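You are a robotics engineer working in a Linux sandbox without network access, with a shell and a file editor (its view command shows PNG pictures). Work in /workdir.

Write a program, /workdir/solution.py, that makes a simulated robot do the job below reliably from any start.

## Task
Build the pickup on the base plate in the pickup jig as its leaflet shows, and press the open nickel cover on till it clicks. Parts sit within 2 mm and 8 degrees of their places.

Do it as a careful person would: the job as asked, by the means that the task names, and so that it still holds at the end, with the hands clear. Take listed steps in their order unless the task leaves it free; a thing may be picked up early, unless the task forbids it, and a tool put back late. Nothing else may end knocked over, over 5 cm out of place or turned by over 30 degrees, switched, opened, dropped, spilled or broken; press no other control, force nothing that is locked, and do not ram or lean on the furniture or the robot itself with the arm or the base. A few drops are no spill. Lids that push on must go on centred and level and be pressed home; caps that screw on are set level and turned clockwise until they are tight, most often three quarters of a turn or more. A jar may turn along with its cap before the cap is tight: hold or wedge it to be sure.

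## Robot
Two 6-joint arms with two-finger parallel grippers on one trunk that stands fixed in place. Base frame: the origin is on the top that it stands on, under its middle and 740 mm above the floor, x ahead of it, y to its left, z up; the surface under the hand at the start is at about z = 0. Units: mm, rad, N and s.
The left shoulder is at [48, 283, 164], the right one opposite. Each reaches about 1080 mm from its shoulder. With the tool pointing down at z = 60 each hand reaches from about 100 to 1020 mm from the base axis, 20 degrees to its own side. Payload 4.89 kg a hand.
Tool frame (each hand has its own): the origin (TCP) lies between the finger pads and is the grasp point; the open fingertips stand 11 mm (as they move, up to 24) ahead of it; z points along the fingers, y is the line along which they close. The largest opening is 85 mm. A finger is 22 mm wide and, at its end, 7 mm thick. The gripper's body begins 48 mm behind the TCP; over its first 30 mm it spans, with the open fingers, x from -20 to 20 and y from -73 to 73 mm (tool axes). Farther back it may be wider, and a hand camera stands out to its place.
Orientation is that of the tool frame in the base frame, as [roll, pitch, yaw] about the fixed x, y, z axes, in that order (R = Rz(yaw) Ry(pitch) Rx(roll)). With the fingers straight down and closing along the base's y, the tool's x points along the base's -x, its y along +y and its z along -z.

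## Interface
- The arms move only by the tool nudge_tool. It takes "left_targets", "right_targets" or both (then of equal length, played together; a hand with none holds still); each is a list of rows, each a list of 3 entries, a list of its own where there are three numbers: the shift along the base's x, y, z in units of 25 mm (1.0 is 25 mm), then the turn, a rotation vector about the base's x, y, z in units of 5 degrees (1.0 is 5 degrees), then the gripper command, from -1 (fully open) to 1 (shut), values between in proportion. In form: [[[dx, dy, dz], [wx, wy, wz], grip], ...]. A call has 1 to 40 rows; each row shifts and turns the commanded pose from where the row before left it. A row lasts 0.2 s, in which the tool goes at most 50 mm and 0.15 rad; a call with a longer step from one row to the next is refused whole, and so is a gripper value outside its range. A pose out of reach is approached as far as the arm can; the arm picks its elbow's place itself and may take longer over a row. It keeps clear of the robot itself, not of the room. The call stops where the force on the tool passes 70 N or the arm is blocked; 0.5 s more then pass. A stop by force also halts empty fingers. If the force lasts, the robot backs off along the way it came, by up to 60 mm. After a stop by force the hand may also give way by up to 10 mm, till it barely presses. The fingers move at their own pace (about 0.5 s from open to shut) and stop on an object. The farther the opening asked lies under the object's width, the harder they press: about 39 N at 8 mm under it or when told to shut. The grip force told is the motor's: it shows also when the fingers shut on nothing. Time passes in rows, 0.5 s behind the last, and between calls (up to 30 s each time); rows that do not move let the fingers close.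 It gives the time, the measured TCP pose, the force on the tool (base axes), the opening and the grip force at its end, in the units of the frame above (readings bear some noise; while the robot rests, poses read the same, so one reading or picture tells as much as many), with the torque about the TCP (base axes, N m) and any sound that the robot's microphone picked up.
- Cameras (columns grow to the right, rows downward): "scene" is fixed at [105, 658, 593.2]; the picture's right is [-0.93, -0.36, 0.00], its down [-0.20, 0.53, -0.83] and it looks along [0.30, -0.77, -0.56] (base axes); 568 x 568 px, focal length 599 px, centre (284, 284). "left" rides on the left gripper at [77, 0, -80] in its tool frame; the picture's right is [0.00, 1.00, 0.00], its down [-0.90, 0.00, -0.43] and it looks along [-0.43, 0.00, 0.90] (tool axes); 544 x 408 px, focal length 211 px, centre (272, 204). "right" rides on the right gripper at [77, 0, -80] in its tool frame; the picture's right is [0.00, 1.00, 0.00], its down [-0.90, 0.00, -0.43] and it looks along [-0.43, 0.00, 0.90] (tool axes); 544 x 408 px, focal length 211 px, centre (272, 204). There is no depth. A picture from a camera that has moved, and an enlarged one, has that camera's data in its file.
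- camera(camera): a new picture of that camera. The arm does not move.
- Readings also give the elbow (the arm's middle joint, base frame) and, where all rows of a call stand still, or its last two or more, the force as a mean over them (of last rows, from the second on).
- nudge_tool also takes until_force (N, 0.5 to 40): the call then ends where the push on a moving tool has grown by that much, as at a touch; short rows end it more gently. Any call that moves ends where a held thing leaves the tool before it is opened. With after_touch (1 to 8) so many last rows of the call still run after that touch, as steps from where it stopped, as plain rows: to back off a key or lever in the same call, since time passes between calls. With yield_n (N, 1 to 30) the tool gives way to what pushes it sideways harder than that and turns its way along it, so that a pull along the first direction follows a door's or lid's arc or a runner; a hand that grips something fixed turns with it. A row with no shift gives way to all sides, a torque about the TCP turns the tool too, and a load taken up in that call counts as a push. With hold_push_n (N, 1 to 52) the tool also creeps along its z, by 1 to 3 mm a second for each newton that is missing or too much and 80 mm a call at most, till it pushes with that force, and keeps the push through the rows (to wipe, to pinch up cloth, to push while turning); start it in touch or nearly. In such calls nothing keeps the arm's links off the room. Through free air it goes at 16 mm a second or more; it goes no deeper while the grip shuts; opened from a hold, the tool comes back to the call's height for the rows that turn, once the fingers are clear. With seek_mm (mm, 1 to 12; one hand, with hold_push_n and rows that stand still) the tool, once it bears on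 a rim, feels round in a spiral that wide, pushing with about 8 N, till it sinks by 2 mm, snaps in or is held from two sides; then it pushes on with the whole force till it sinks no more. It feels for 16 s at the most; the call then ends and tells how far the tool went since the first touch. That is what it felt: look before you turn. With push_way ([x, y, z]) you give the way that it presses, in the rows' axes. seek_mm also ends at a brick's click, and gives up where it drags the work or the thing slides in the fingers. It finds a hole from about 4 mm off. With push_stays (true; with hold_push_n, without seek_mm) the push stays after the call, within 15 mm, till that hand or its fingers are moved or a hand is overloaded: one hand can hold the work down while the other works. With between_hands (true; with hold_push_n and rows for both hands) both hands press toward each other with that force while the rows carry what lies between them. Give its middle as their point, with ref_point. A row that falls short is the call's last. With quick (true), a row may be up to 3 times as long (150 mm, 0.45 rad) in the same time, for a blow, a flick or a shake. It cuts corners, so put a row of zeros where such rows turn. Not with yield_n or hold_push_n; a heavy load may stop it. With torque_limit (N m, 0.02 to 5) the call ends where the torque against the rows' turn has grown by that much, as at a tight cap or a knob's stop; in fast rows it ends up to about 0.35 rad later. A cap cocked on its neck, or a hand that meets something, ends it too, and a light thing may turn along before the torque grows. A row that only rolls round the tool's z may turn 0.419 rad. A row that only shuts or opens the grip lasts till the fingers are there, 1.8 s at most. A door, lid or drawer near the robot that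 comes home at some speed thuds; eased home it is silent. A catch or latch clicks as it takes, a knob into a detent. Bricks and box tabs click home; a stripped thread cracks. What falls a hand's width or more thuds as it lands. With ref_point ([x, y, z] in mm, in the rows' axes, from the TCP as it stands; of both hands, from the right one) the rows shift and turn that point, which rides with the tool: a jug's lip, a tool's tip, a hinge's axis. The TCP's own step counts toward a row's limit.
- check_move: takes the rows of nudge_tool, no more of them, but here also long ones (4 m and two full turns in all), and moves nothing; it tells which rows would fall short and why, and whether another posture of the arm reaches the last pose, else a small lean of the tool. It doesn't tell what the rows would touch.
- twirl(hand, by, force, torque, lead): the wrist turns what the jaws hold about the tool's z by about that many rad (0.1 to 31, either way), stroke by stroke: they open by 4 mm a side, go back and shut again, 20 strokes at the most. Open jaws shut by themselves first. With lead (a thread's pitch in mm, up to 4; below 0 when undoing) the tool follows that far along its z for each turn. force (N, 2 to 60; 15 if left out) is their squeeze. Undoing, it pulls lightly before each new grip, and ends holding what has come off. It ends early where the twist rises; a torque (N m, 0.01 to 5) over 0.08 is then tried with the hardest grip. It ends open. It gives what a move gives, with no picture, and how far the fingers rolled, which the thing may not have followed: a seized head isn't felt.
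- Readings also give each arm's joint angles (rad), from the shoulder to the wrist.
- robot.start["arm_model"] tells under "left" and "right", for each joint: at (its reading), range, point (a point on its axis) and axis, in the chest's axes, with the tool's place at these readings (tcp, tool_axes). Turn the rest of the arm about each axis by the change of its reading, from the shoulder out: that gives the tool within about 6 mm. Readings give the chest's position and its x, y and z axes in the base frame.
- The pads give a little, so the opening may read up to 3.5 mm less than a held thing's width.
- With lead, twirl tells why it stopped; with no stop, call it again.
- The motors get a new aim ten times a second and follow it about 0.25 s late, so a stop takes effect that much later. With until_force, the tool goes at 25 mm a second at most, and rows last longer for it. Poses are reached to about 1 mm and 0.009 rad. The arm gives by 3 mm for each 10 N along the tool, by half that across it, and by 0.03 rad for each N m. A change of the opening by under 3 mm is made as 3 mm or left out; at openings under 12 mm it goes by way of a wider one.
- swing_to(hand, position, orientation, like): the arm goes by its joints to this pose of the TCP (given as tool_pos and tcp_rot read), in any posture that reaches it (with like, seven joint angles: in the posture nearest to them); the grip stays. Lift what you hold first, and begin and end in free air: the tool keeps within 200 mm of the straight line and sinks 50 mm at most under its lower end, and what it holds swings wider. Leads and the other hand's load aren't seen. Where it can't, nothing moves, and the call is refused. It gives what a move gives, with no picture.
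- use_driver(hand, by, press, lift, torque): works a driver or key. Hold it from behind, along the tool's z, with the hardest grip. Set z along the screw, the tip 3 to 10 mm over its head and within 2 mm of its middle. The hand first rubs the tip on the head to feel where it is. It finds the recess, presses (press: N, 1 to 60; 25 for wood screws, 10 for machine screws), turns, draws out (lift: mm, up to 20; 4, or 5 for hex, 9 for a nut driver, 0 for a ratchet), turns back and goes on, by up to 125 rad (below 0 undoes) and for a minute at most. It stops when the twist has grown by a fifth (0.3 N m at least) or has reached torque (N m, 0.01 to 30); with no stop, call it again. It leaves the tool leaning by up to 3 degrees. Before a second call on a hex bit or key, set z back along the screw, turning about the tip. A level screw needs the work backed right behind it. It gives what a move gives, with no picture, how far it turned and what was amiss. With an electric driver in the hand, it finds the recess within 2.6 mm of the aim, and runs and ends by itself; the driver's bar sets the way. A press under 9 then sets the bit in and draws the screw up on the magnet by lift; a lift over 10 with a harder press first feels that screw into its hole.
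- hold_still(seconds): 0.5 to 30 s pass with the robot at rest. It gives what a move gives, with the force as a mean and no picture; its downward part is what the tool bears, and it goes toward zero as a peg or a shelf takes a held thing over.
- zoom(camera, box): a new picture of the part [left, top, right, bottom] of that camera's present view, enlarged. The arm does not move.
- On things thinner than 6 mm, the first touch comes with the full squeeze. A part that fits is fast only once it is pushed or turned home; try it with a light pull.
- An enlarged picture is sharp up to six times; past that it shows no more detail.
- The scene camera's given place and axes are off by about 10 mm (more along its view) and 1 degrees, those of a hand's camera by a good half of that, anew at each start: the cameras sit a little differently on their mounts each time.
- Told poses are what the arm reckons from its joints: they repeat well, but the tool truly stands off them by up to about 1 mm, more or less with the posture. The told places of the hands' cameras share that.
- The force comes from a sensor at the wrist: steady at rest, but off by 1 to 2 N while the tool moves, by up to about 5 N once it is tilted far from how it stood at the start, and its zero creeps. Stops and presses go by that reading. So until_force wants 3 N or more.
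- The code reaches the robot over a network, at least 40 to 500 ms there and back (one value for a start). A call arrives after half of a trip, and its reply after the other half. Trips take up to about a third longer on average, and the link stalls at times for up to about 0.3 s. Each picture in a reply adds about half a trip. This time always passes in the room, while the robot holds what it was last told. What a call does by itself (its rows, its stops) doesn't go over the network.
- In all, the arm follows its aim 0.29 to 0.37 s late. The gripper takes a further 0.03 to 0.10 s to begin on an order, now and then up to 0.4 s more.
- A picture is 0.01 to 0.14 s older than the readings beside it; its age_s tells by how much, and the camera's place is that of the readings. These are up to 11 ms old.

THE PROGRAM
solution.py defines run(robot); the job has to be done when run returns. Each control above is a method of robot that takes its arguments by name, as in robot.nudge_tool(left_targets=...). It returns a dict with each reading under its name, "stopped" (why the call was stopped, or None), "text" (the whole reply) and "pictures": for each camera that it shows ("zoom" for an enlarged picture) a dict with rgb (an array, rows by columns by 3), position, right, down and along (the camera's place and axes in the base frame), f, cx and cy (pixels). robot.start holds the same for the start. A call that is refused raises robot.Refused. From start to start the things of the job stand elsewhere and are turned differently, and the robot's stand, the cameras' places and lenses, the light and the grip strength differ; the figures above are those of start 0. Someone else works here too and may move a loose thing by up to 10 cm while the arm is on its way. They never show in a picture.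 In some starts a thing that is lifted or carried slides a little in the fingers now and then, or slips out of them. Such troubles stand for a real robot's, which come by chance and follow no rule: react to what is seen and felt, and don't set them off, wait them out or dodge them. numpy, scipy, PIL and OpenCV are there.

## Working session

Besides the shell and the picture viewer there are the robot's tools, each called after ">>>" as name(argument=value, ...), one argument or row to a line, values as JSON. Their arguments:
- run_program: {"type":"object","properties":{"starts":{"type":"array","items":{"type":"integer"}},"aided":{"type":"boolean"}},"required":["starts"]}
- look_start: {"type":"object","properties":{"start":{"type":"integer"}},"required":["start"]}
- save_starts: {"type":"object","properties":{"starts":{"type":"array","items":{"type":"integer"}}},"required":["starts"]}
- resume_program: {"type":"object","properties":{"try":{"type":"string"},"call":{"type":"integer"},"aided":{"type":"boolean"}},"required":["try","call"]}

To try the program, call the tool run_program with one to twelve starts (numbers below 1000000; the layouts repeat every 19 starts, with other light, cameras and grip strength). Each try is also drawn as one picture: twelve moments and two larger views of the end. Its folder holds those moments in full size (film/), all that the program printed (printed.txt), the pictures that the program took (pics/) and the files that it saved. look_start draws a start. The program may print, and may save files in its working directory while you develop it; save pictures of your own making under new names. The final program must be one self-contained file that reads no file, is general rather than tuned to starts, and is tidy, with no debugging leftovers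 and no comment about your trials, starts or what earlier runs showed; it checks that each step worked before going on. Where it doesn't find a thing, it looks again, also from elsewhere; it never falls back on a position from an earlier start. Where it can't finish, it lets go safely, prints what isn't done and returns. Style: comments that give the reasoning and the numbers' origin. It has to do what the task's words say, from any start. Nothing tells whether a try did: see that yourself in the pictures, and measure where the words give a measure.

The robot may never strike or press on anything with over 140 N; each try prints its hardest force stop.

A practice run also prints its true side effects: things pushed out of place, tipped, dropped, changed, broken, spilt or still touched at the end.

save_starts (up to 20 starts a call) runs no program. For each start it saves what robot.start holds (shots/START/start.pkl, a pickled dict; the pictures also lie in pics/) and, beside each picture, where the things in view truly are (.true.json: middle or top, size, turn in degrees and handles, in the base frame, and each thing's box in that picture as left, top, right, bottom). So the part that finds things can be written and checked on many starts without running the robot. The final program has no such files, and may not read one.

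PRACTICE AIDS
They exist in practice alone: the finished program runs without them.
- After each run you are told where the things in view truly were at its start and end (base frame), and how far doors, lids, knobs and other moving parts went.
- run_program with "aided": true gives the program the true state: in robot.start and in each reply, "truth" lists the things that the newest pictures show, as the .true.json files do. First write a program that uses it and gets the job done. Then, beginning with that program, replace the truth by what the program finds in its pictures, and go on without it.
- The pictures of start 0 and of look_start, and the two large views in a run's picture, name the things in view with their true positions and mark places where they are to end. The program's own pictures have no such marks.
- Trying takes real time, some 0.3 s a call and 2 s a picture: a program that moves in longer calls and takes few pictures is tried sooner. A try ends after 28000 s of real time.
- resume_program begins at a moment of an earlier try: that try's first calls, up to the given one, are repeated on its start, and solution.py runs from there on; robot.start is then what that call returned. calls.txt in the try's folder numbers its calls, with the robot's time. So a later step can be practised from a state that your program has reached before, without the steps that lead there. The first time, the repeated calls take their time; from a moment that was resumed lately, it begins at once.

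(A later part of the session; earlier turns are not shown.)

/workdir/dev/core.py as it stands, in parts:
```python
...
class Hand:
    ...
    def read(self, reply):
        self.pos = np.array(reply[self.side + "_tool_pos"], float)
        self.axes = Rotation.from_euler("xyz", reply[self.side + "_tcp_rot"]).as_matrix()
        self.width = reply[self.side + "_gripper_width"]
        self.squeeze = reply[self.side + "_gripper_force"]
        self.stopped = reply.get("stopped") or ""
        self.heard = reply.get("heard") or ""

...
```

View /workdir/pics/a.png

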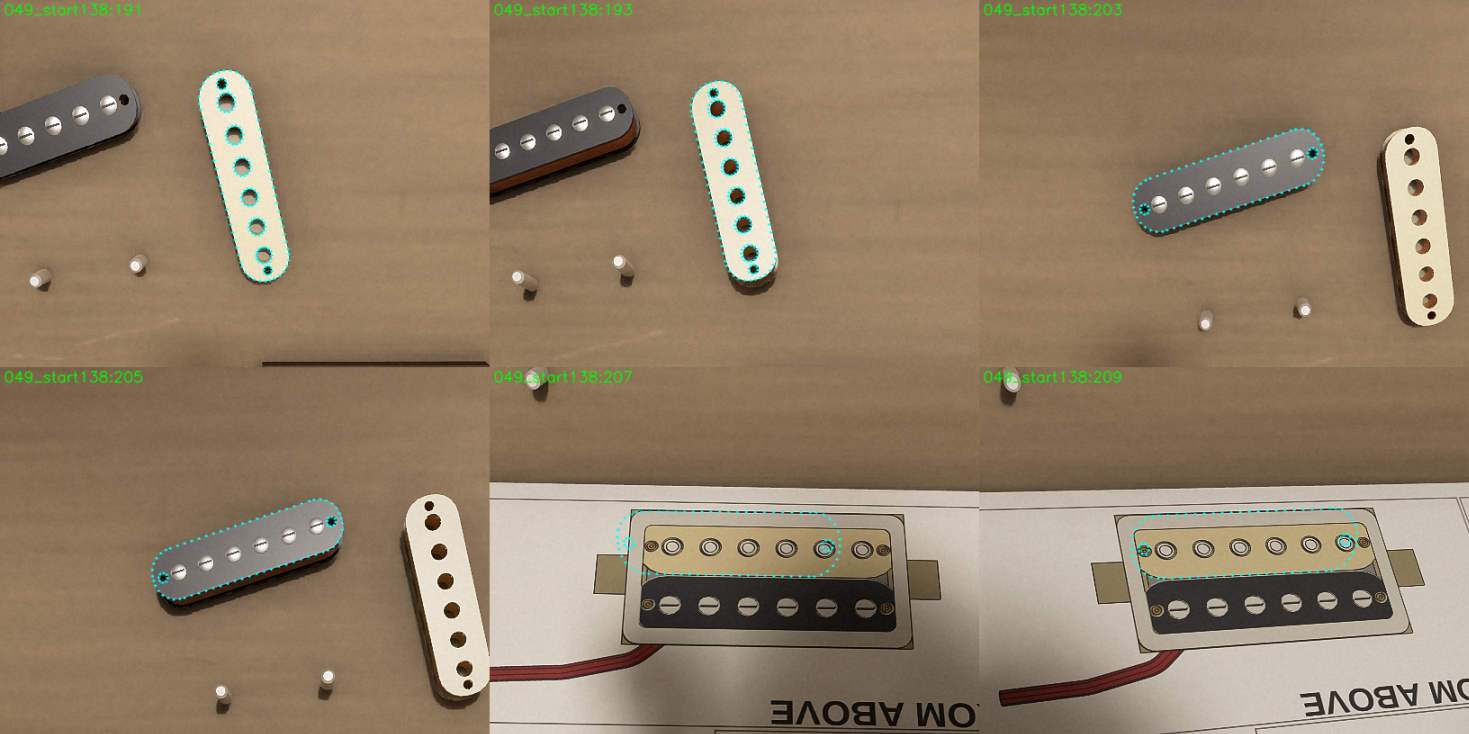

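```bash
cd /workdir && cat > dev/st6.py <<'E'
# accepted confirms by kind: score, match score, flat, outcome
import glob,re,sys,collections
import numpy as np
R=collections.defaultdict(list)
for d in sorted(glob.glob('/workdir/runs/0[34]*_start*')):
    n=int(d.split('/')[-1][:3])
    if n<31 or n in range(41,49): continue
    try: L=open(d+'/log.txt').read().split('\n')
    except: continue
    for i,l in enumerate(L):
        m=re.search(r'confirm \[([a-z ]+) P\(.*? s([\d.]+)\).*-> \[[a-z ]+ P\(.*?\) V(\d+) (\w+)\] m([\d.]+) P\(([-\d. ]+) y[-\d.]+ t([\d.]+) s([\d.]+)',l)
        if not m: continue
        out='?'
        for t in L[i+1:i+80]:
            if 'take -> G' in t or 'grasp -> True' in t: out='ok'; break
            if 'no longer' in t: out='gone'; break
            if 'did not close' in t: out='noclose'; break
            if '> attempt' in t: break
        R[m[1]].append((float(m[8]),float(m[5]),float(m[2]),m[4],out,d.split('/')[-1],m[3],m[6],m[7]))
for k,v in R.items():
    ok=[x for x in v if x[4]=='ok']
    print(k,len(v),'ok',len(ok),'fit pct',np.percentile([x[0] for x in ok],[0,5,50]) if ok else '', 'match',np.percentile([x[1] for x in ok],[0,5,50]) if ok else '','wide',np.percentile([x[2] for x in ok],[0,5,50]) if ok else '')
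    for x in sorted(v):
        if (x[4]!='ok' or (x[0]<0.75 and x[1]<0.85)) and '138' not in x[5]: print('    ',x)
E
python dev/st6.py
```

```text
magnet 96 ok 0 fit pct  match  wide 
     (0.64, 0.77, 0.7, 'False', '?', '038_start105', '114', '326.76 -73.94 14.97', '16.0')
     (0.67, 0.94, 0.87, 'True', '?', '049_start137', '120', '349.55 180.04 4.21', '1.3')
     (0.7, 0.96, 0.89, 'True', '?', '049_start137', '86', '342.68 182.10 3.34', '1.8')
     (0.76, 0.91, 0.88, 'False', '?', '036_start77', '97', '338.04 500.20 30.56', '0.1')
     (0.77, 0.93, 0.91, 'True', '?', '049_start137', '159', '195.48 189.03 3.48', '7.8')
     (0.77, 0.95, 0.95, 'True', '?', '036_start62', '61', '315.30 45.44 19.28', '1.8')
     (0.79, 0.98, 0.96, 'True', '?', '040_start126', '61', '312.29 141.57 18.61', '2.3')
     (0.82, 0.92, 0.92, 'True', '?', '040_start125', '61', '314.42 155.72 17.10', '0.7')
     (0.82, 0.99, 0.96, 'True', '?', '038_start103', '61', '308.12 52.21 18.45', '1.6')
     (0.83, 0.91, 0.9, 'True', '?', '036_start57', '93', '443.10 58.59 3.67', '3.7')
     (0.83, 0.92, 0.89, 'True', '?', '031_start43', '93', '445.19 -90.54 4.14', '3.2')
     (0.83, 0.93, 0.91, 'True', '?', '036_start77', '126', '206.60 741.01 3.85', '6.2')
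     (0.83, 0.94, 0.94, 'True', '?', '038_start101', '93', '227.44 -40.46 4.31', '4.7')
     (0.83, 0.95, 0.91, 'True', '?', '038_start105', '143', '426.16 -112.84 4.52', '3.9')
     (0.83, 0.95, 0.92, 'True', '?', '040_start128', '158', '442.13 -2.68 4.88', '5.1')
     (0.83, 0.95, 0.94, 'True', '?', '049_start137', '191', '175.35 88.47 3.04', '5.9')
     (0.83, 0.97, 0.89, 'True', '?', '039_start123', '126', '377.78 -60.03 3.63', '3.6')
     (0.83, 0.98, 0.92, 'True', '?', '036_start66', '93', '373.75 -61.53 3.41', '3.7')
     (0.83, 0.98, 0.96, 'True', '?', '049_start141', '84', '307.63 52.47 16.94', '2.1')
     (0.83, 0.98, 0.97, 'True', '?', '036_start61', '61', '319.67 250.06 18.39', '4.3')
     (0.85, 0.93, 0.88, 'True', '?', '049_start147', '61', '312.94 151.92 17.69', '2.3')
     (0.85, 0.93, 0.91, 'False', '?', '040_start126', '92', '332.94 -17.83 32.16', '6.4')
     (0.85, 0.97, 0.9, 'True', '?', '038_start110', '124', '224.37 -12.76 4.46', '4.7')
     (0.86, 0.95, 0.9, 'True', '?', '040_start132', '61', '328.33 47.47 18.68', '0.4')
     (0.86, 0.95, 0.94, 'True', '?', '038_start100', '61', '315.55 45.22 18.64', '0.4')
     (0.86, 0.97, 0.9, 'True', '?', '039_start114', '61', '306.30 156.96 18.18', '2.6')
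     (0.86, 0.98, 0.98, 'True', '?', '038_start101', '61', '326.07 152.72 17.00', '1.9')
     (0.87, 0.98, 0.96, 'True', '?', '031_start50', '61', '312.93 141.22 18.06', '1.6')
     (0.87, 0.98, 0.97, 'True', '?', '031_start44', '61', '324.79 152.79 17.59', '3.1')
     (0.87, 0.99, 0.97, 'True', '?', '036_start55', '60', '261.49 104.54 18.51', '0.7')
     (0.88, 0.94, 0.9, 'True', '?', '031_start45', '61', '271.99 98.91 18.26', '0.4')
     (0.88, 0.94, 0.94, 'True', '?', '039_start119', '61', '315.72 46.50 17.81', '2.9')
     (0.88, 0.95, 0.87, 'True', '?', '031_start48', '96', '306.64 143.65 16.73', '1.7')
     (0.88, 0.95, 0.88, 'True', '?', '038_start109', '61', '313.07 151.94 18.19', '1.5')
     (0.88, 0.96, 0.93, 'True', '?', '040_start126', '121', '225.53 -18.18 3.84', '11.0')
     (0.88, 0.97, 0.96, 'True', '?', '037_start60', '61', '279.48 204.36 18.03', '5.1')
     (0.88, 0.98, 0.97, 'True', '?', '039_start112', '61', '260.86 103.57 17.95', '1.2')
     (0.88, 0.98, 0.97, 'True', '?', '039_start122', '61', '307.17 52.42 17.88', '0.5')
     (0.88, 0.98, 0.98, 'True', '?', '040_start131', '61', '261.38 103.31 17.98', '2.3')
     (0.89, 0.97, 0.92, 'True', '?', '031_start51', '61', '310.44 42.32 18.18', '2.3')
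     (0.89, 0.98, 0.97, 'True', '?', '049_start137', '61', '320.15 249.26 18.00', '4.9')
     (0.9, 0.94, 0.9, 'True', '?', '039_start121', '61', '274.27 98.77 17.56', '1.3')
     (0.9, 0.97, 0.96, 'True', '?', '049_start145', '61', '313.51 140.79 17.40', '2.4')
     (0.91, 0.93, 0.88, 'True', '?', '031_start52', '61', '312.81 151.62 18.05', '1.1')
     (0.91, 0.93, 0.9, 'True', '?', '036_start68', '61', '314.27 155.37 17.90', '1.8')
     (0.91, 0.94, 0.87, 'True', '?', '036_start71', '61', '313.85 151.19 18.73', '2.3')
     (0.91, 0.94, 0.89, 'True', '?', '040_start128', '61', '311.35 151.19 18.90', '0.8')
     (0.91, 0.95, 0.91, 'True', '?', '038_start102', '61', '273.31 99.03 18.38', '0.6')
     (0.91, 0.96, 0.87, 'True', '?', '036_start67', '61', '308.47 143.47 18.27', '0.5')
     (0.91, 0.96, 0.89, 'True', '?', '036_start56', '61', '326.91 48.06 18.67', '0.5')
     (0.91, 0.96, 0.89, 'True', '?', '040_start133', '61', '305.84 158.00 17.76', '1.9')
     (0.91, 0.97, 0.92, 'True', '?', '031_start54', '61', '323.10 154.84 19.21', '0.6')
     (0.91, 0.97, 0.97, 'True', '?', '039_start120', '61', '326.23 154.25 18.23', '0.6')
     (0.92, 0.94, 0.91, 'True', '?', '049_start144', '61', '314.07 155.80 18.23', '0.6')
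     (0.92, 0.94, 0.94, 'True', '?', '036_start59', '61', '328.87 156.17 18.09', '0.7')
     (0.92, 0.95, 0.85, 'True', '?', '040_start124', '61', '307.64 144.48 18.21', '1.0')
     (0.92, 0.95, 0.9, 'True', '?', '049_start140', '61', '273.16 98.35 18.42', '1.8')
     (0.92, 0.95, 0.91, 'True', '?', '038_start106', '61', '314.71 156.35 18.15', '0.3')
     (0.92, 0.96, 0.9, 'True', '?', '039_start113', '61', '327.94 46.76 17.73', '3.4')
     (0.92, 0.96, 0.96, 'True', '?', '040_start135', '61', '327.95 155.53 18.13', '1.9')
     (0.92, 0.97, 0.92, 'True', '?', '038_start111', '61', '322.45 155.42 18.51', '0.5')
     (0.92, 0.97, 0.96, 'True', '?', '031_start43', '61', '315.82 44.25 18.05', '1.7')
     (0.92, 0.98, 0.95, 'True', '?', '049_start141', '61', '306.77 52.65 18.01', '1.4')
     (0.92, 0.99, 0.96, 'True', '?', '036_start65', '61', '308.05 52.05 18.48', '2.2')
     (0.92, 0.99, 0.97, 'True', '?', '031_start53', '61', '322.57 154.35 18.35', '0.7')
     (0.93, 0.95, 0.87, 'True', '?', '049_start143', '61', '308.59 143.67 18.93', '2.1')
     (0.93, 0.96, 0.84, 'True', '?', '038_start105', '61', '307.33 143.36 18.23', '2.0')
     (0.93, 0.96, 0.89, 'True', '?', '037_start38', '61', '304.82 157.88 18.22', '2.2')
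     (0.93, 0.97, 0.97, 'True', '?', '049_start139', '61', '324.65 154.05 18.07', '1.5')
     (0.93, 0.99, 0.98, 'True', '?', '040_start129', '61', '322.03 154.69 17.85', '3.4')
     (0.94, 0.94, 0.91, 'True', '?', '031_start49', '61', '312.75 155.67 18.30', '1.2')
     (0.94, 0.96, 0.96, 'True', '?', '039_start116', '61', '327.96 155.85 18.20', '2.6')
     (0.94, 0.98, 0.98, 'True', '?', '038_start107', '61', '311.81 141.36 19.15', '0.9')
     (0.95, 0.94, 0.84, 'True', '?', '036_start77', '61', '329.62 648.20 18.07', '6.1')
     (0.96, 0.98, 0.91, 'True', '?', '040_start130', '61', '321.17 154.87 17.82', '1.1')
     (0.97, 0.89, 0.88, 'False', '?', '038_start110', '95', '332.60 -0.27 30.11', '2.7')
     (0.97, 0.97, 0.93, 'True', '?', '040_start127', '61', '310.96 42.53 18.59', '2.0')
     (0.98, 0.86, 0.92, 'False', '?', '039_start123', '97', '286.72 50.43 29.39', '3.7')
     (0.98, 0.95, 0.92, 'True', '?', '049_start142', '93', '385.40 -51.11 3.55', '3.1')
     (0.98, 0.96, 0.97, 'True', '?', '038_start109', '84', '314.53 149.15 18.66', '0.9')
     (0.98, 0.97, 0.96, 'True', '?', '039_start117', '61', '279.75 205.26 17.88', '3.8')
     (0.98, 0.97, 0.97, 'True', '?', '031_start41', '61', '277.50 204.99 17.86', '4.7')
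     (0.98, 0.98, 0.93, 'True', '?', '038_start108', '61', '310.23 41.72 17.68', '0.8')
     (0.98, 0.98, 0.96, 'True', '?', '039_start118', '61', '320.12 250.96 17.87', '2.4')
     (0.98, 0.98, 0.97, 'True', '?', '036_start66', '61', '270.38 199.13 18.60', '3.9')
     (0.98, 0.98, 0.97, 'True', '?', '038_start110', '61', '320.86 153.45 17.96', '1.0')
     (0.99, 0.94, 0.88, 'True', '?', '040_start134', '61', '329.58 647.92 18.26', '4.6')
     (0.99, 0.97, 0.93, 'True', '?', '049_start146', '61', '311.07 42.09 18.31', '1.1')
     (0.99, 0.97, 0.97, 'True', '?', '049_start136', '61', '278.01 205.35 17.20', '3.8')
     (0.99, 0.97, 0.97, 'True', '?', '049_start142', '61', '270.42 198.97 18.75', '3.2')
     (0.99, 0.98, 0.97, 'True', '?', '039_start123', '61', '270.26 199.45 18.15', '3.4')
     (0.99, 0.98, 0.98, 'True', '?', '038_start104', '61', '270.22 199.80 17.69', '2.9')
     (1.0, 0.94, 0.88, 'True', '?', '039_start115', '61', '329.02 646.76 19.23', '4.3')
     (1.0, 0.94, 0.94, 'True', '?', '031_start40', '61', '328.18 156.22 18.79', '0.9')
     (1.0, 0.96, 0.91, 'True', '?', '036_start57', '61', '305.39 157.53 17.20', '1.0')
spacer 175 ok 0 fit pct  match  wide 
     (0.69, 0.86, 0.73, 'False', 'noclose', '039_start114', '131', '322.19 -1.16 30.40', '6.7')
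     (0.8, 0.97, 0.94, 'True', '?', '039_start119', '92', '278.45 51.26 18.20', '3.7')
     (0.81, 0.98, 0.94, 'True', '?', '039_start113', '95', '279.86 51.70 18.30', '3.5')
     (0.82, 0.98, 0.95, 'True', '?', '049_start140', '123', '312.06 99.76 18.13', '2.0')
     (0.83, 0.97, 0.93, 'True', '?', '039_start113', '127', '362.62 49.31 17.87', '3.7')
     (0.85, 0.84, 0.76, 'False', '?', '049_start139', '128', '322.94 -0.19 29.23', '1.1')
     (0.85, 0.98, 0.96, 'True', '?', '040_start124', '93', '362.00 150.90 18.30', '2.8')
     (0.86, 0.98, 0.94, 'True', '?', '039_start119', '123', '354.21 52.64 19.22', '3.0')
     (0.88, 0.8, 0.69, 'False', '?', '049_start143', '135', '322.03 -0.26 29.97', '3.1')
     (0.88, 0.96, 0.94, 'True', '?', '031_start43', '155', '354.38 50.68 18.31', '2.2')
     (0.88, 0.97, 0.95, 'True', '?', '049_start144', '93', '278.86 150.07 18.71', '2.6')
     (0.88, 0.98, 0.93, 'True', '?', '036_start65', '129', '279.14 50.03 19.09', '2.8')
     (0.88, 0.98, 0.94, 'True', '?', '031_start48', '161', '276.84 150.25 18.62', '2.3')
     (0.88, 0.98, 0.94, 'True', '?', '038_start111', '125', '277.98 150.44 17.98', '1.6')
     (0.88, 0.98, 0.96, 'True', '?', '036_start67', '93', '278.87 149.80 19.46', '1.6')
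     (0.89, 0.98, 0.94, 'True', '?', '031_start48', '130', '360.69 150.12 18.22', '2.2')
     (0.89, 0.98, 0.94, 'True', '?', '031_start54', '93', '362.56 150.15 17.90', '2.3')
     (0.89, 0.98, 0.95, 'True', '?', '040_start124', '126', '278.10 151.16 18.88', '2.0')
     (0.9, 0.97, 0.94, 'True', '?', '038_start100', '126', '278.66 50.03 17.13', '0.6')
     (0.91, 0.96, 0.9, 'True', '?', '036_start59', '126', '283.88 151.10 17.95', '1.5')
     (0.91, 0.97, 0.93, 'True', '?', '031_start54', '126', '278.63 149.68 18.71', '2.1')
     (0.91, 0.97, 0.94, 'True', '?', '049_start142', '124', '228.28 199.02 18.21', '0.1')
     (0.92, 0.85, 0.74, 'False', '?', '039_start114', '153', '323.80 -3.55 29.80', '4.1')
     (0.92, 0.96, 0.91, 'True', '?', '031_start40', '127', '283.46 150.96 18.75', '1.1')
     (0.92, 0.96, 0.92, 'True', '?', '039_start116', '128', '282.87 150.73 17.93', '0.3')
     (0.92, 0.96, 0.95, 'True', '?', '049_start139', '188', '284.28 151.06 18.58', '0.9')
     (0.92, 0.97, 0.95, 'True', '?', '039_start120', '126', '285.70 151.07 18.35', '1.2')
     (0.92, 0.97, 0.95, 'True', '?', '040_start126', '153', '277.81 150.32 19.42', '1.5')
     (0.92, 0.98, 0.93, 'True', '?', '038_start106', '125', '279.37 150.62 18.13', '1.4')
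     (0.92, 0.98, 0.94, 'True', '?', '036_start65', '95', '362.74 49.82 18.92', '2.3')
     (0.92, 0.98, 0.94, 'True', '?', '039_start114', '213', '278.53 148.78 17.74', '1.3')
     (0.92, 0.98, 0.94, 'True', '?', '049_start141', '118', '361.70 50.41 18.81', '0.8')
     (0.92, 0.98, 0.95, 'True', '?', '031_start52', '128', '278.27 149.66 18.20', '0.3')
     (0.92, 0.98, 0.95, 'True', '?', '049_start145', '92', '279.14 150.12 18.17', '1.1')
     (0.92, 0.98, 0.96, 'True', '?', '031_start45', '93', '310.76 100.08 18.04', '0.4')
     (0.92, 0.98, 0.96, 'True', '?', '031_start49', '95', '277.24 150.08 18.83', '0.4')
     (0.92, 0.98, 0.96, 'True', '?', '036_start55', '92', '312.88 101.02 18.11', '0.6')
     (0.92, 0.98, 0.96, 'True', '?', '040_start125', '93', '278.79 150.16 18.66', '0.4')
     (0.92, 0.98, 0.96, 'True', '?', '049_start140', '92', '227.97 99.76 18.62', '1.9')
     (0.93, 0.96, 0.93, 'True', '?', '040_start135', '128', '283.07 150.46 17.83', '1.2')
     (0.93, 0.97, 0.93, 'True', '?', '031_start44', '127', '284.01 150.14 17.93', '1.0')
     (0.93, 0.97, 0.95, 'True', '?', '040_start131', '92', '230.39 100.38 18.05', '1.0')
     (0.93, 0.97, 0.95, 'True', '?', '040_start132', '123', '280.57 52.40 18.52', '0.2')
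     (0.93, 0.98, 0.94, 'True', '?', '038_start108', '124', '277.95 49.46 17.65', '0.4')
     (0.93, 0.98, 0.94, 'True', '?', '040_start129', '125', '278.12 150.11 18.41', '1.6')
     (0.93, 0.98, 0.94, 'True', '?', '049_start143', '95', '279.21 150.27 18.26', '0.4')
     (0.93, 0.98, 0.94, 'True', '?', '049_start146', '127', '278.84 50.03 18.28', '0.8')
     (0.93, 0.98, 0.95, 'True', '?', '036_start55', '126', '230.48 101.53 17.78', '0.1')
     (0.93, 0.98, 0.95, 'True', '?', '038_start102', '92', '312.06 100.25 19.24', '0.4')
     (0.93, 0.98, 0.95, 'True', '?', '038_start109', '149', '278.32 150.43 18.25', '0.8')
     (0.93, 0.98, 0.95, 'True', '?', '040_start127', '95', '278.58 50.37 18.84', '1.1')
     (0.93, 0.98, 0.96, 'True', '?', '036_start57', '124', '277.49 149.35 18.19', '0.8')
     (0.93, 0.98, 0.96, 'True', '?', '036_start71', '124', '279.20 149.61 18.65', '0.9')
     (0.93, 0.98, 0.96, 'True', '?', '037_start38', '94', '277.23 149.65 18.63', '0.1')
     (0.94, 0.97, 0.96, 'True', '?', '039_start112', '94', '312.46 100.14 18.36', '1.1')
     (0.94, 0.98, 0.93, 'True', '?', '049_start141', '149', '277.62 50.20 18.50', '1.4')
     (0.95, 0.97, 0.94, 'True', '?', '038_start101', '157', '285.50 149.73 18.04', '0.8')
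     (0.95, 0.98, 0.96, 'True', '?', '036_start56', '93', '361.76 50.62 17.95', '0.5')
     (0.96, 0.97, 0.94, 'True', '?', '040_start127', '180', '362.51 50.24 18.96', '1.0')
     (0.96, 0.97, 0.95, 'True', '?', '036_start68', '126', '279.18 149.17 18.02', '0.1')
     (0.96, 0.98, 0.95, 'True', '?', '049_start144', '159', '363.01 149.96 18.59', '2.8')
     (0.96, 0.99, 0.93, 'True', '?', '031_start53', '125', '278.57 149.76 18.60', '1.4')
     (0.97, 0.88, 0.82, 'False', '?', '040_start135', '168', '347.66 -1.16 31.21', '3.2')
     (0.97, 0.97, 0.95, 'True', '?', '036_start62', '101', '354.03 52.16 18.42', '1.1')
     (0.97, 0.98, 0.94, 'True', '?', '039_start122', '125', '362.26 50.29 17.23', '0.5')
     (0.97, 0.98, 0.94, 'True', '?', '049_start147', '129', '278.24 150.10 18.08', '1.4')
     (0.97, 0.98, 0.95, 'True', '?', '040_start131', '125', '313.04 99.76 18.05', '1.9')
     (0.97, 0.98, 0.95, 'True', '?', '040_start133', '95', '277.97 149.96 18.05', '0.4')
     (0.98, 0.97, 0.9, 'True', '?', '031_start50', '153', '341.81 149.78 19.04', '0.3')
     (0.98, 0.97, 0.95, 'True', '?', '031_start45', '127', '226.71 100.10 18.15', '0.5')
     (0.98, 0.98, 0.94, 'True', '?', '038_start103', '125', '278.87 50.36 18.24', '1.1')
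     (0.98, 0.98, 0.94, 'True', '?', '038_start110', '158', '277.03 149.00 18.71', '0.5')
     (0.98, 0.98, 0.95, 'True', '?', '040_start125', '158', '362.70 150.28 18.18', '0.6')
     (0.98, 0.98, 0.95, 'True', '?', '040_start128', '191', '276.86 149.55 17.88', '0.7')
< truncated lines 172-943 >
...   (0.94, 0.98, 0.97, 'False', '?', '031_start48', '703', '218.49 36.90 31.43', '0.7')
     (0.94, 0.98, 0.97, 'False', '?', '031_start48', '732', '218.39 36.51 31.71', '0.5')
     (0.94, 0.99, 0.96, 'True', '?', '039_start121', '437', '161.65 26.50 17.05', '0.9')
     (0.94, 0.99, 0.96, 'True', '?', '049_start139', '590', '416.96 -228.60 16.89', '0.2')
     (0.94, 0.99, 0.98, 'True', '?', '031_start40', '451', '461.23 -134.19 17.52', '0.2')
     (0.95, 0.98, 0.96, 'False', '?', '031_start48', '819', '219.06 36.49 31.77', '0.6')
     (0.95, 0.99, 0.96, 'True', '?', '031_start49', '535', '233.84 20.15 17.72', '0.2')
     (0.95, 0.99, 0.97, 'True', '?', '036_start57', '549', '456.88 -33.56 17.30', '0.3')
     (0.95, 0.99, 0.98, 'True', '?', '038_start111', '511', '481.28 109.86 17.89', '0.3')
     (0.95, 0.99, 0.99, 'True', '?', '031_start53', '556', '228.37 -13.30 17.58', '0.2')
     (0.95, 0.99, 0.99, 'True', '?', '040_start126', '557', '447.66 183.13 17.91', '0.7')
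     (0.95, 0.99, 0.99, 'True', '?', '040_start127', '516', '436.99 -265.41 17.75', '0.2')
     (0.96, 0.98, 0.97, 'False', '?', '031_start48', '645', '218.51 36.56 31.94', '0.3')
     (0.96, 0.98, 0.98, 'True', 'gone', '049_start142', '551', '293.03 308.43 17.69', '0.7')
     (0.96, 0.99, 0.96, 'True', '?', '038_start106', '470', '235.80 20.32 17.29', '0.2')
     (0.96, 0.99, 0.96, 'True', '?', '040_start125', '514', '235.13 20.11 17.84', '0.2')
     (0.96, 0.99, 0.98, 'True', '?', '031_start53', '524', '449.64 -63.66 17.43', '0.4')
     (0.96, 0.99, 0.98, 'True', '?', '039_start123', '615', '292.91 309.03 16.93', '0.3')
     (0.96, 0.99, 0.98, 'True', '?', '039_start123', '647', '176.10 70.77 17.65', '1.2')
     (0.96, 0.99, 0.99, 'True', '?', '040_start131', '432', '144.99 22.64 16.55', '0.6')
     (0.97, 0.96, 0.9, 'False', '?', '031_start51', '472', '224.27 -99.41 32.67', '0.4')
     (0.97, 0.98, 0.99, 'True', '?', '036_start59', '448', '462.24 -134.32 17.20', '0.1')
     (0.97, 0.99, 0.99, 'True', '?', '049_start141', '1121', '446.02 -112.30 17.57', '0.2')
     (0.98, 0.95, 0.96, 'False', '?', '031_start49', '571', '334.92 -0.55 43.91', '0.3')
     (0.98, 0.98, 0.98, 'True', '?', '039_start115', '816', '401.30 745.30 17.43', '0.3')
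     (0.98, 0.99, 0.94, 'True', '?', '038_start101', '494', '417.87 -230.42 17.30', '0.6')
     (0.98, 0.99, 0.96, 'True', '?', '031_start45', '471', '159.40 26.70 17.57', '0.0')
     (0.98, 0.99, 0.96, 'True', '?', '040_start128', '616', '471.44 -242.55 17.96', '0.3')
     (0.98, 0.99, 0.97, 'True', '?', '038_start104', '463', '292.88 309.18 16.64', '0.3')
     (0.98, 0.99, 0.98, 'True', '?', '038_start110', '516', '447.86 -64.25 17.87', '0.6')
     (0.98, 0.99, 0.99, 'True', '?', '031_start50', '717', '448.49 182.77 18.12', '0.1')
     (0.99, 0.95, 0.96, 'False', '?', '031_start44', '609', '438.85 -7.19 31.37', '0.4')
     (0.99, 0.96, 0.93, 'False', '?', '031_start49', '629', '447.74 -0.61 31.41', '0.2')
     (0.99, 0.96, 0.93, 'False', '?', '031_start49', '658', '448.46 -1.55 32.20', '0.8')
     (0.99, 0.96, 0.93, 'False', '?', '031_start49', '774', '448.71 -7.79 32.12', '1.0')
     (0.99, 0.96, 0.93, 'False', '?', '031_start49', '861', '448.95 -8.21 31.74', '0.2')
     (0.99, 0.96, 0.94, 'False', '?', '031_start49', '832', '448.27 -7.73 31.26', '0.3')
     (0.99, 0.96, 0.95, 'False', '?', '031_start44', '725', '438.79 -7.63 31.56', '0.2')
     (0.99, 0.96, 0.95, 'False', '?', '031_start49', '803', '449.32 -7.98 31.75', '0.2')
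     (0.99, 0.96, 0.96, 'False', '?', '031_start44', '580', '438.91 -6.83 31.50', '0.0')
     (0.99, 0.96, 0.96, 'False', '?', '031_start44', '754', '439.01 -7.15 31.82', '0.2')
     (0.99, 0.96, 0.96, 'False', '?', '031_start44', '783', '439.75 -7.52 31.34', '0.5')
     (0.99, 0.96, 0.97, 'False', '?', '031_start44', '493', '335.07 -1.09 43.51', '0.2')
     (0.99, 0.97, 0.92, 'False', '?', '031_start52', '907', '446.82 -0.88 32.83', '0.3')
     (0.99, 0.97, 0.93, 'False', '?', '031_start49', '600', '448.56 -1.54 32.22', '0.5')
     (0.99, 0.97, 0.93, 'False', '?', '031_start49', '687', '448.71 -5.72 31.71', '0.1')
     (0.99, 0.97, 0.93, 'False', '?', '031_start49', '716', '449.40 -7.85 31.34', '0.3')
     (0.99, 0.97, 0.93, 'False', '?', '031_start49', '745', '447.90 -7.24 31.60', '0.2')
     (0.99, 0.97, 0.94, 'False', '?', '031_start44', '551', '439.42 -5.27 31.39', '0.7')
     (0.99, 0.97, 0.96, 'False', '?', '031_start52', '706', '445.54 -1.00 32.22', '0.6')
     (0.99, 0.98, 0.95, 'False', '?', '031_start52', '822', '445.81 -0.79 32.31', '0.7')
     (0.99, 0.99, 0.95, 'True', '?', '039_start120', '458', '418.48 -229.11 16.94', '0.2')
     (0.99, 0.99, 0.97, 'True', '?', '038_start102', '458', '160.62 27.07 17.99', '0.2')
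     (0.99, 0.99, 0.98, 'True', '?', '040_start133', '475', '457.12 -33.17 18.15', '0.1')
     (0.99, 0.99, 0.99, 'True', '?', '038_start107', '473', '447.20 183.09 18.25', '0.4')
     (0.99, 0.99, 0.99, 'True', '?', '038_start108', '506', '437.05 -266.17 18.30', '0.2')
     (0.99, 0.99, 0.99, 'True', '?', '039_start116', '437', '460.71 -134.97 17.22', '0.2')
     (0.99, 0.99, 0.99, 'True', '?', '039_start117', '437', '152.58 -80.75 16.89', '0.4')
     (0.99, 0.99, 0.99, 'True', '?', '049_start136', '524', '150.73 -80.97 17.15', '0.4')
     (0.99, 0.99, 0.99, 'True', '?', '049_start146', '460', '437.56 -265.75 17.78', '0.3')
     (1.0, 0.96, 0.94, 'False', '?', '031_start44', '667', '229.13 -8.06 31.82', '0.3')
     (1.0, 0.96, 0.96, 'False', '?', '031_start44', '638', '228.82 -7.47 31.89', '0.3')
     (1.0, 0.97, 0.93, 'False', '?', '031_start52', '735', '445.06 -0.77 32.54', '0.3')
     (1.0, 0.97, 0.93, 'False', '?', '031_start52', '851', '446.05 -0.96 32.39', '0.4')
     (1.0, 0.97, 0.94, 'False', '?', '031_start52', '879', '446.44 -0.44 32.22', '0.8')
     (1.0, 0.97, 0.95, 'False', '?', '031_start44', '522', '227.21 -1.70 32.12', '0.1')
     (1.0, 0.97, 0.96, 'False', '?', '031_start44', '696', '228.75 -7.58 31.37', '0.5')
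     (1.0, 0.98, 0.93, 'False', '?', '031_start52', '793', '445.67 -1.14 32.09', '0.6')
     (1.0, 0.98, 0.96, 'False', '?', '031_start52', '764', '445.38 -1.18 32.40', '0.4')
     (1.0, 0.98, 0.98, 'True', '?', '036_start77', '591', '401.85 746.53 17.72', '0.2')
     (1.0, 0.98, 0.98, 'True', '?', '037_start38', '481', '447.10 25.03 17.18', '0.2')
     (1.0, 0.98, 0.98, 'True', '?', '037_start60', '446', '152.69 -82.10 17.57', '0.3')
     (1.0, 0.98, 0.98, 'True', '?', '039_start112', '475', '144.22 23.78 17.37', '0.1')
     (1.0, 0.98, 0.98, 'True', '?', '040_start129', '433', '449.10 -63.33 17.63', '0.4')
     (1.0, 0.98, 0.99, 'True', '?', '038_start103', '602', '447.45 -112.37 17.68', '0.7')
     (1.0, 0.99, 0.95, 'True', '?', '031_start44', '455', '416.47 -229.64 17.90', '0.1')
     (1.0, 0.99, 0.95, 'True', '?', '038_start109', '505', '473.14 -241.69 18.52', '0.1')
     (1.0, 0.99, 0.95, 'True', '?', '049_start147', '477', '472.81 -242.40 17.63', '0.2')
     (1.0, 0.99, 0.96, 'True', '?', '036_start68', '457', '235.24 19.16 17.56', '0.3')
     (1.0, 0.99, 0.96, 'True', '?', '036_start71', '464', '473.94 -242.45 18.90', '0.4')
     (1.0, 0.99, 0.96, 'True', '?', '038_start109', '574', '441.96 -6.92 18.20', '0.2')
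     (1.0, 0.99, 0.96, 'True', '?', '039_start114', '607', '457.76 -33.98 17.96', '0.4')
     (1.0, 0.99, 0.97, 'True', '?', '031_start52', '658', '472.82 -242.56 17.49', '0.1')
     (1.0, 0.99, 0.97, 'True', '?', '036_start61', '658', '450.96 146.79 16.68', '0.2')
     (1.0, 0.99, 0.97, 'True', '?', '037_start60', '469', '153.93 -82.38 17.36', '0.5')
     (1.0, 0.99, 0.97, 'True', '?', '049_start137', '689', '451.26 146.28 17.04', '0.3')
     (1.0, 0.99, 0.98, 'True', '?', '036_start66', '646', '292.60 308.78 16.81', '0.4')
     (1.0, 0.99, 0.98, 'True', '?', '038_start105', '584', '169.35 -212.55 17.63', '0.8')
     (1.0, 0.99, 0.98, 'True', '?', '040_start132', '470', '489.11 -144.89 17.92', '0.5')
     (1.0, 0.99, 0.98, 'True', '?', '040_start134', '578', '402.02 746.51 18.07', '0.2')
     (1.0, 0.99, 0.98, 'True', '?', '049_start143', '527', '170.69 -212.48 18.00', '0.2')
     (1.0, 0.99, 0.99, 'True', '?', '031_start51', '425', '437.09 -265.68 17.72', '0.3')
     (1.0, 0.99, 0.99, 'True', '?', '031_start52', '1027', '228.40 -4.57 17.31', '0.5')
     (1.0, 0.99, 0.99, 'True', '?', '036_start56', '449', '487.83 -144.57 17.71', '0.3')
     (1.0, 0.99, 0.99, 'True', '?', '036_start62', '1382', '434.47 -197.02 17.34', '0.5')
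     (1.0, 0.99, 0.99, 'True', '?', '039_start122', '1271', '446.61 -112.33 16.23', '0.7')
     (1.0, 0.99, 0.99, 'True', '?', '040_start135', '529', '461.14 -135.03 18.36', '0.5')
     (1.0, 0.99, 0.99, 'True', '?', '049_start145', '433', '448.63 182.33 17.84', '0.7')
     (1.0, 1.0, 0.99, 'True', '?', '038_start100', '463', '434.52 -197.44 17.48', '0.2')
tipped cover 11 ok 0 fit pct  match  wide 
     (0.63, 0.55, 0.67, 'False', 'gone', '031_start51', '560', '545.58 21.23 47.42', '8.6')
     (0.63, 0.59, 0.71, 'True', 'gone', '031_start51', '1135', '230.80 -105.95 40.14', '4.4')
     (0.63, 0.59, 0.72, 'False', 'gone', '031_start51', '1441', '229.91 -106.43 46.68', '5.1')
     (0.65, 0.57, 0.75, 'True', 'gone', '031_start51', '1660', '228.46 -107.38 43.40', '0.8')
     (0.65, 0.58, 0.72, 'False', 'gone', '031_start51', '757', '228.37 -107.46 44.62', '2.0')
     (0.65, 0.58, 0.75, 'True', 'gone', '031_start52', '943', '451.90 -6.31 39.86', '0.8')
     (0.65, 0.59, 0.73, 'True', 'gone', '031_start51', '1811', '230.50 -106.09 42.04', '1.5')
     (0.66, 0.58, 0.72, 'True', 'gone', '031_start51', '1214', '228.57 -107.22 43.11', '1.1')
     (0.67, 0.58, 0.71, 'True', 'gone', '031_start51', '2100', '228.58 -107.28 43.01', '1.0')
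     (0.67, 0.6, 0.72, 'True', 'gone', '031_start51', '982', '228.34 -107.28 44.02', '1.0')
     (0.79, 0.89, 0.9, 'True', '?', '039_start113', '712', '179.92 -106.10 43.15', '1.1')
tipped spacer 11 ok 0 fit pct  match  wide 
     (0.65, 0.78, 0.9, 'False', '?', '036_start62', '627', '321.67 -20.84 11.98', '2.7')
     (0.66, 0.78, 0.82, 'False', '?', '036_start62', '167', '327.88 -100.41 31.12', '8.5')
     (0.67, 0.78, 0.92, 'True', 'gone', '036_start62', '393', '321.78 -20.52 9.24', '0.5')
     (0.67, 0.79, 0.92, 'True', 'gone', '036_start62', '510', '321.72 -20.50 8.85', '2.0')
     (0.67, 0.82, 0.92, 'True', 'gone', '036_start62', '432', '321.54 -20.68 8.92', '1.7')
     (0.68, 0.82, 0.93, 'True', 'gone', '036_start62', '588', '322.21 -20.93 7.99', '6.0')
     (0.69, 0.79, 0.89, 'True', 'gone', '036_start62', '315', '321.62 -20.85 9.83', '1.5')
     (0.69, 0.8, 0.91, 'True', 'gone', '036_start62', '549', '321.73 -20.59 8.39', '0.2')
     (0.7, 0.83, 0.91, 'True', 'gone', '036_start62', '471', '321.32 -20.23 10.65', '3.6')
     (0.75, 0.84, 0.91, 'True', 'gone', '036_start62', '354', '321.50 -20.45 8.51', '0.6')
     (1.0, 0.97, 0.9, 'True', '?', '036_start62', '694', '172.56 -120.57 8.58', '1.6')
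tumbled slug 38 ok 0 fit pct  match  wide 
     (0.8, 0.67, 0.55, 'False', '?', '049_start141', '1000', '298.13 -115.53 11.75', '1.2')
     (0.83, 0.68, 0.71, 'True', '?', '039_start115', '711', '181.91 544.67 3.19', '0.8')
     (0.87, 0.67, 0.68, 'True', '?', '039_start122', '958', '129.75 83.62 2.30', '0.4')
     (0.88, 0.71, 0.6, 'True', '?', '049_start141', '780', '185.07 9.62 1.32', '0.1')
     (0.9, 0.74, 0.65, 'True', '?', '039_start122', '730', '284.02 149.16 3.03', '0.5')
     (0.91, 0.73, 0.74, 'True', '?', '049_start141', '699', '278.36 -130.14 2.46', '0.7')
     (0.91, 0.79, 0.76, 'True', '?', '040_start130', '516', '285.40 -8.84 2.04', '1.7')
     (0.92, 0.71, 0.69, 'True', 'noclose', '039_start122', '1188', '175.69 71.44 3.02', '0.3')
     (0.92, 0.71, 0.7, 'True', '?', '036_start62', '1274', '260.50 -144.10 3.18', '1.0')
     (0.92, 0.72, 0.62, 'True', '?', '036_start65', '802', '187.28 9.24 2.71', '1.0')
     (0.92, 0.73, 0.62, 'True', 'noclose', '039_start122', '1163', '175.89 71.30 2.35', '0.3')
     (0.92, 0.74, 0.64, 'True', '?', '039_start122', '928', '185.00 79.77 2.48', '0.3')
     (0.92, 0.82, 0.72, 'True', '?', '036_start65', '395', '310.67 -21.37 2.45', '1.1')
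     (0.92, 0.83, 0.79, 'False', '?', '036_start65', '747', '373.90 1.81 5.72', '43.9')
     (0.92, 0.84, 0.74, 'True', '?', '049_start141', '464', '309.08 -20.75 2.63', '0.5')
     (0.93, 0.76, 0.75, 'True', '?', '049_start137', '539', '372.42 187.29 2.19', '0.6')
     (0.93, 0.84, 0.82, 'False', '?', '038_start103', '374', '373.52 1.96 6.92', '44.3')
     (0.94, 0.73, 0.66, 'True', '?', '036_start65', '446', '187.83 10.24 1.74', '0.1')
     (0.94, 0.83, 0.75, 'False', '?', '039_start122', '280', '372.63 1.94 7.06', '44.8')
     (0.95, 0.73, 0.58, 'True', '?', '049_start141', '1061', '177.40 19.27 3.04', '0.8')
     (0.95, 0.74, 0.65, 'True', '?', '039_start122', '1213', '174.62 71.72 2.38', '0.2')
     (0.95, 0.75, 0.72, 'True', '?', '039_start122', '1112', '165.94 -162.00 2.32', '1.1')
     (0.95, 0.76, 0.66, 'True', '?', '040_start130', '613', '174.71 -73.85 2.48', '0.1')
     (0.95, 0.78, 0.7, 'True', '?', '039_start122', '659', '171.97 -53.31 2.92', '0.4')
     (0.95, 0.84, 0.8, 'False', '?', '049_start141', '655', '372.00 2.04 6.28', '44.6')
     (0.96, 0.73, 0.66, 'True', '?', '039_start122', '869', '236.03 -117.64 2.08', '0.9')
     (0.96, 0.74, 0.71, 'True', '?', '049_start137', '581', '373.59 185.94 2.56', '1.2')
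     (0.96, 0.75, 0.68, 'True', '?', '036_start62', '1325', '175.82 -100.32 3.53', '0.1')
     (0.96, 0.77, 0.7, 'True', '?', '038_start103', '421', '177.44 -99.57 2.48', '1.5')
     (0.97, 0.74, 0.65, 'True', '?', '038_start103', '545', '176.57 -97.95 3.02', '0.7')
     (0.97, 0.75, 0.66, 'True', '?', '049_start141', '557', '174.93 -99.96 2.87', '1.0')
     (0.97, 0.78, 0.67, 'True', '?', '049_start141', '510', '307.99 -20.90 2.44', '1.7')
     (0.97, 0.79, 0.72, 'True', '?', '039_start115', '758', '444.85 505.88 3.13', '1.6')
     (0.98, 0.73, 0.58, 'True', '?', '049_start137', '629', '195.07 97.76 2.30', '1.3')
     (0.98, 0.74, 0.62, 'True', '?', '039_start122', '1009', '175.83 10.17 3.09', '0.7')
     (0.98, 0.76, 0.81, 'True', '?', '038_start103', '494', '310.88 -21.39 3.65', '0.4')
     (0.98, 0.79, 0.73, 'True', '?', '039_start122', '419', '309.51 -21.35 2.71', '0.5')
     (0.99, 0.78, 0.75, 'True', '?', '039_start122', '537', '381.01 -171.87 2.19', '0.2')
overturned coil 17 ok 0 fit pct  match  wide 
     (0.82, 0.96, 0.94, 'True', '?', '039_start113', '206', '478.72 -16.27 11.20', '6.5')
overturned cover 2 ok 0 fit pct  match  wide 
     (0.94, 0.97, 0.9, 'True', '?', '039_start113', '685', '176.77 -103.47 18.03', '0.6')
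     (0.99, 0.95, 0.9, 'True', '?', '039_start113', '634', '487.81 -52.51 17.76', '0.3')
tipped magnet 2 ok 0 fit pct  match  wide 
     (0.87, 0.9, 0.91, 'True', '?', '040_start128', '131', '442.63 6.87 12.86', '10.3')
     (0.96, 0.88, 0.81, 'False', '?', '040_start128', '84', '309.50 151.37 26.65', '0.7')
```

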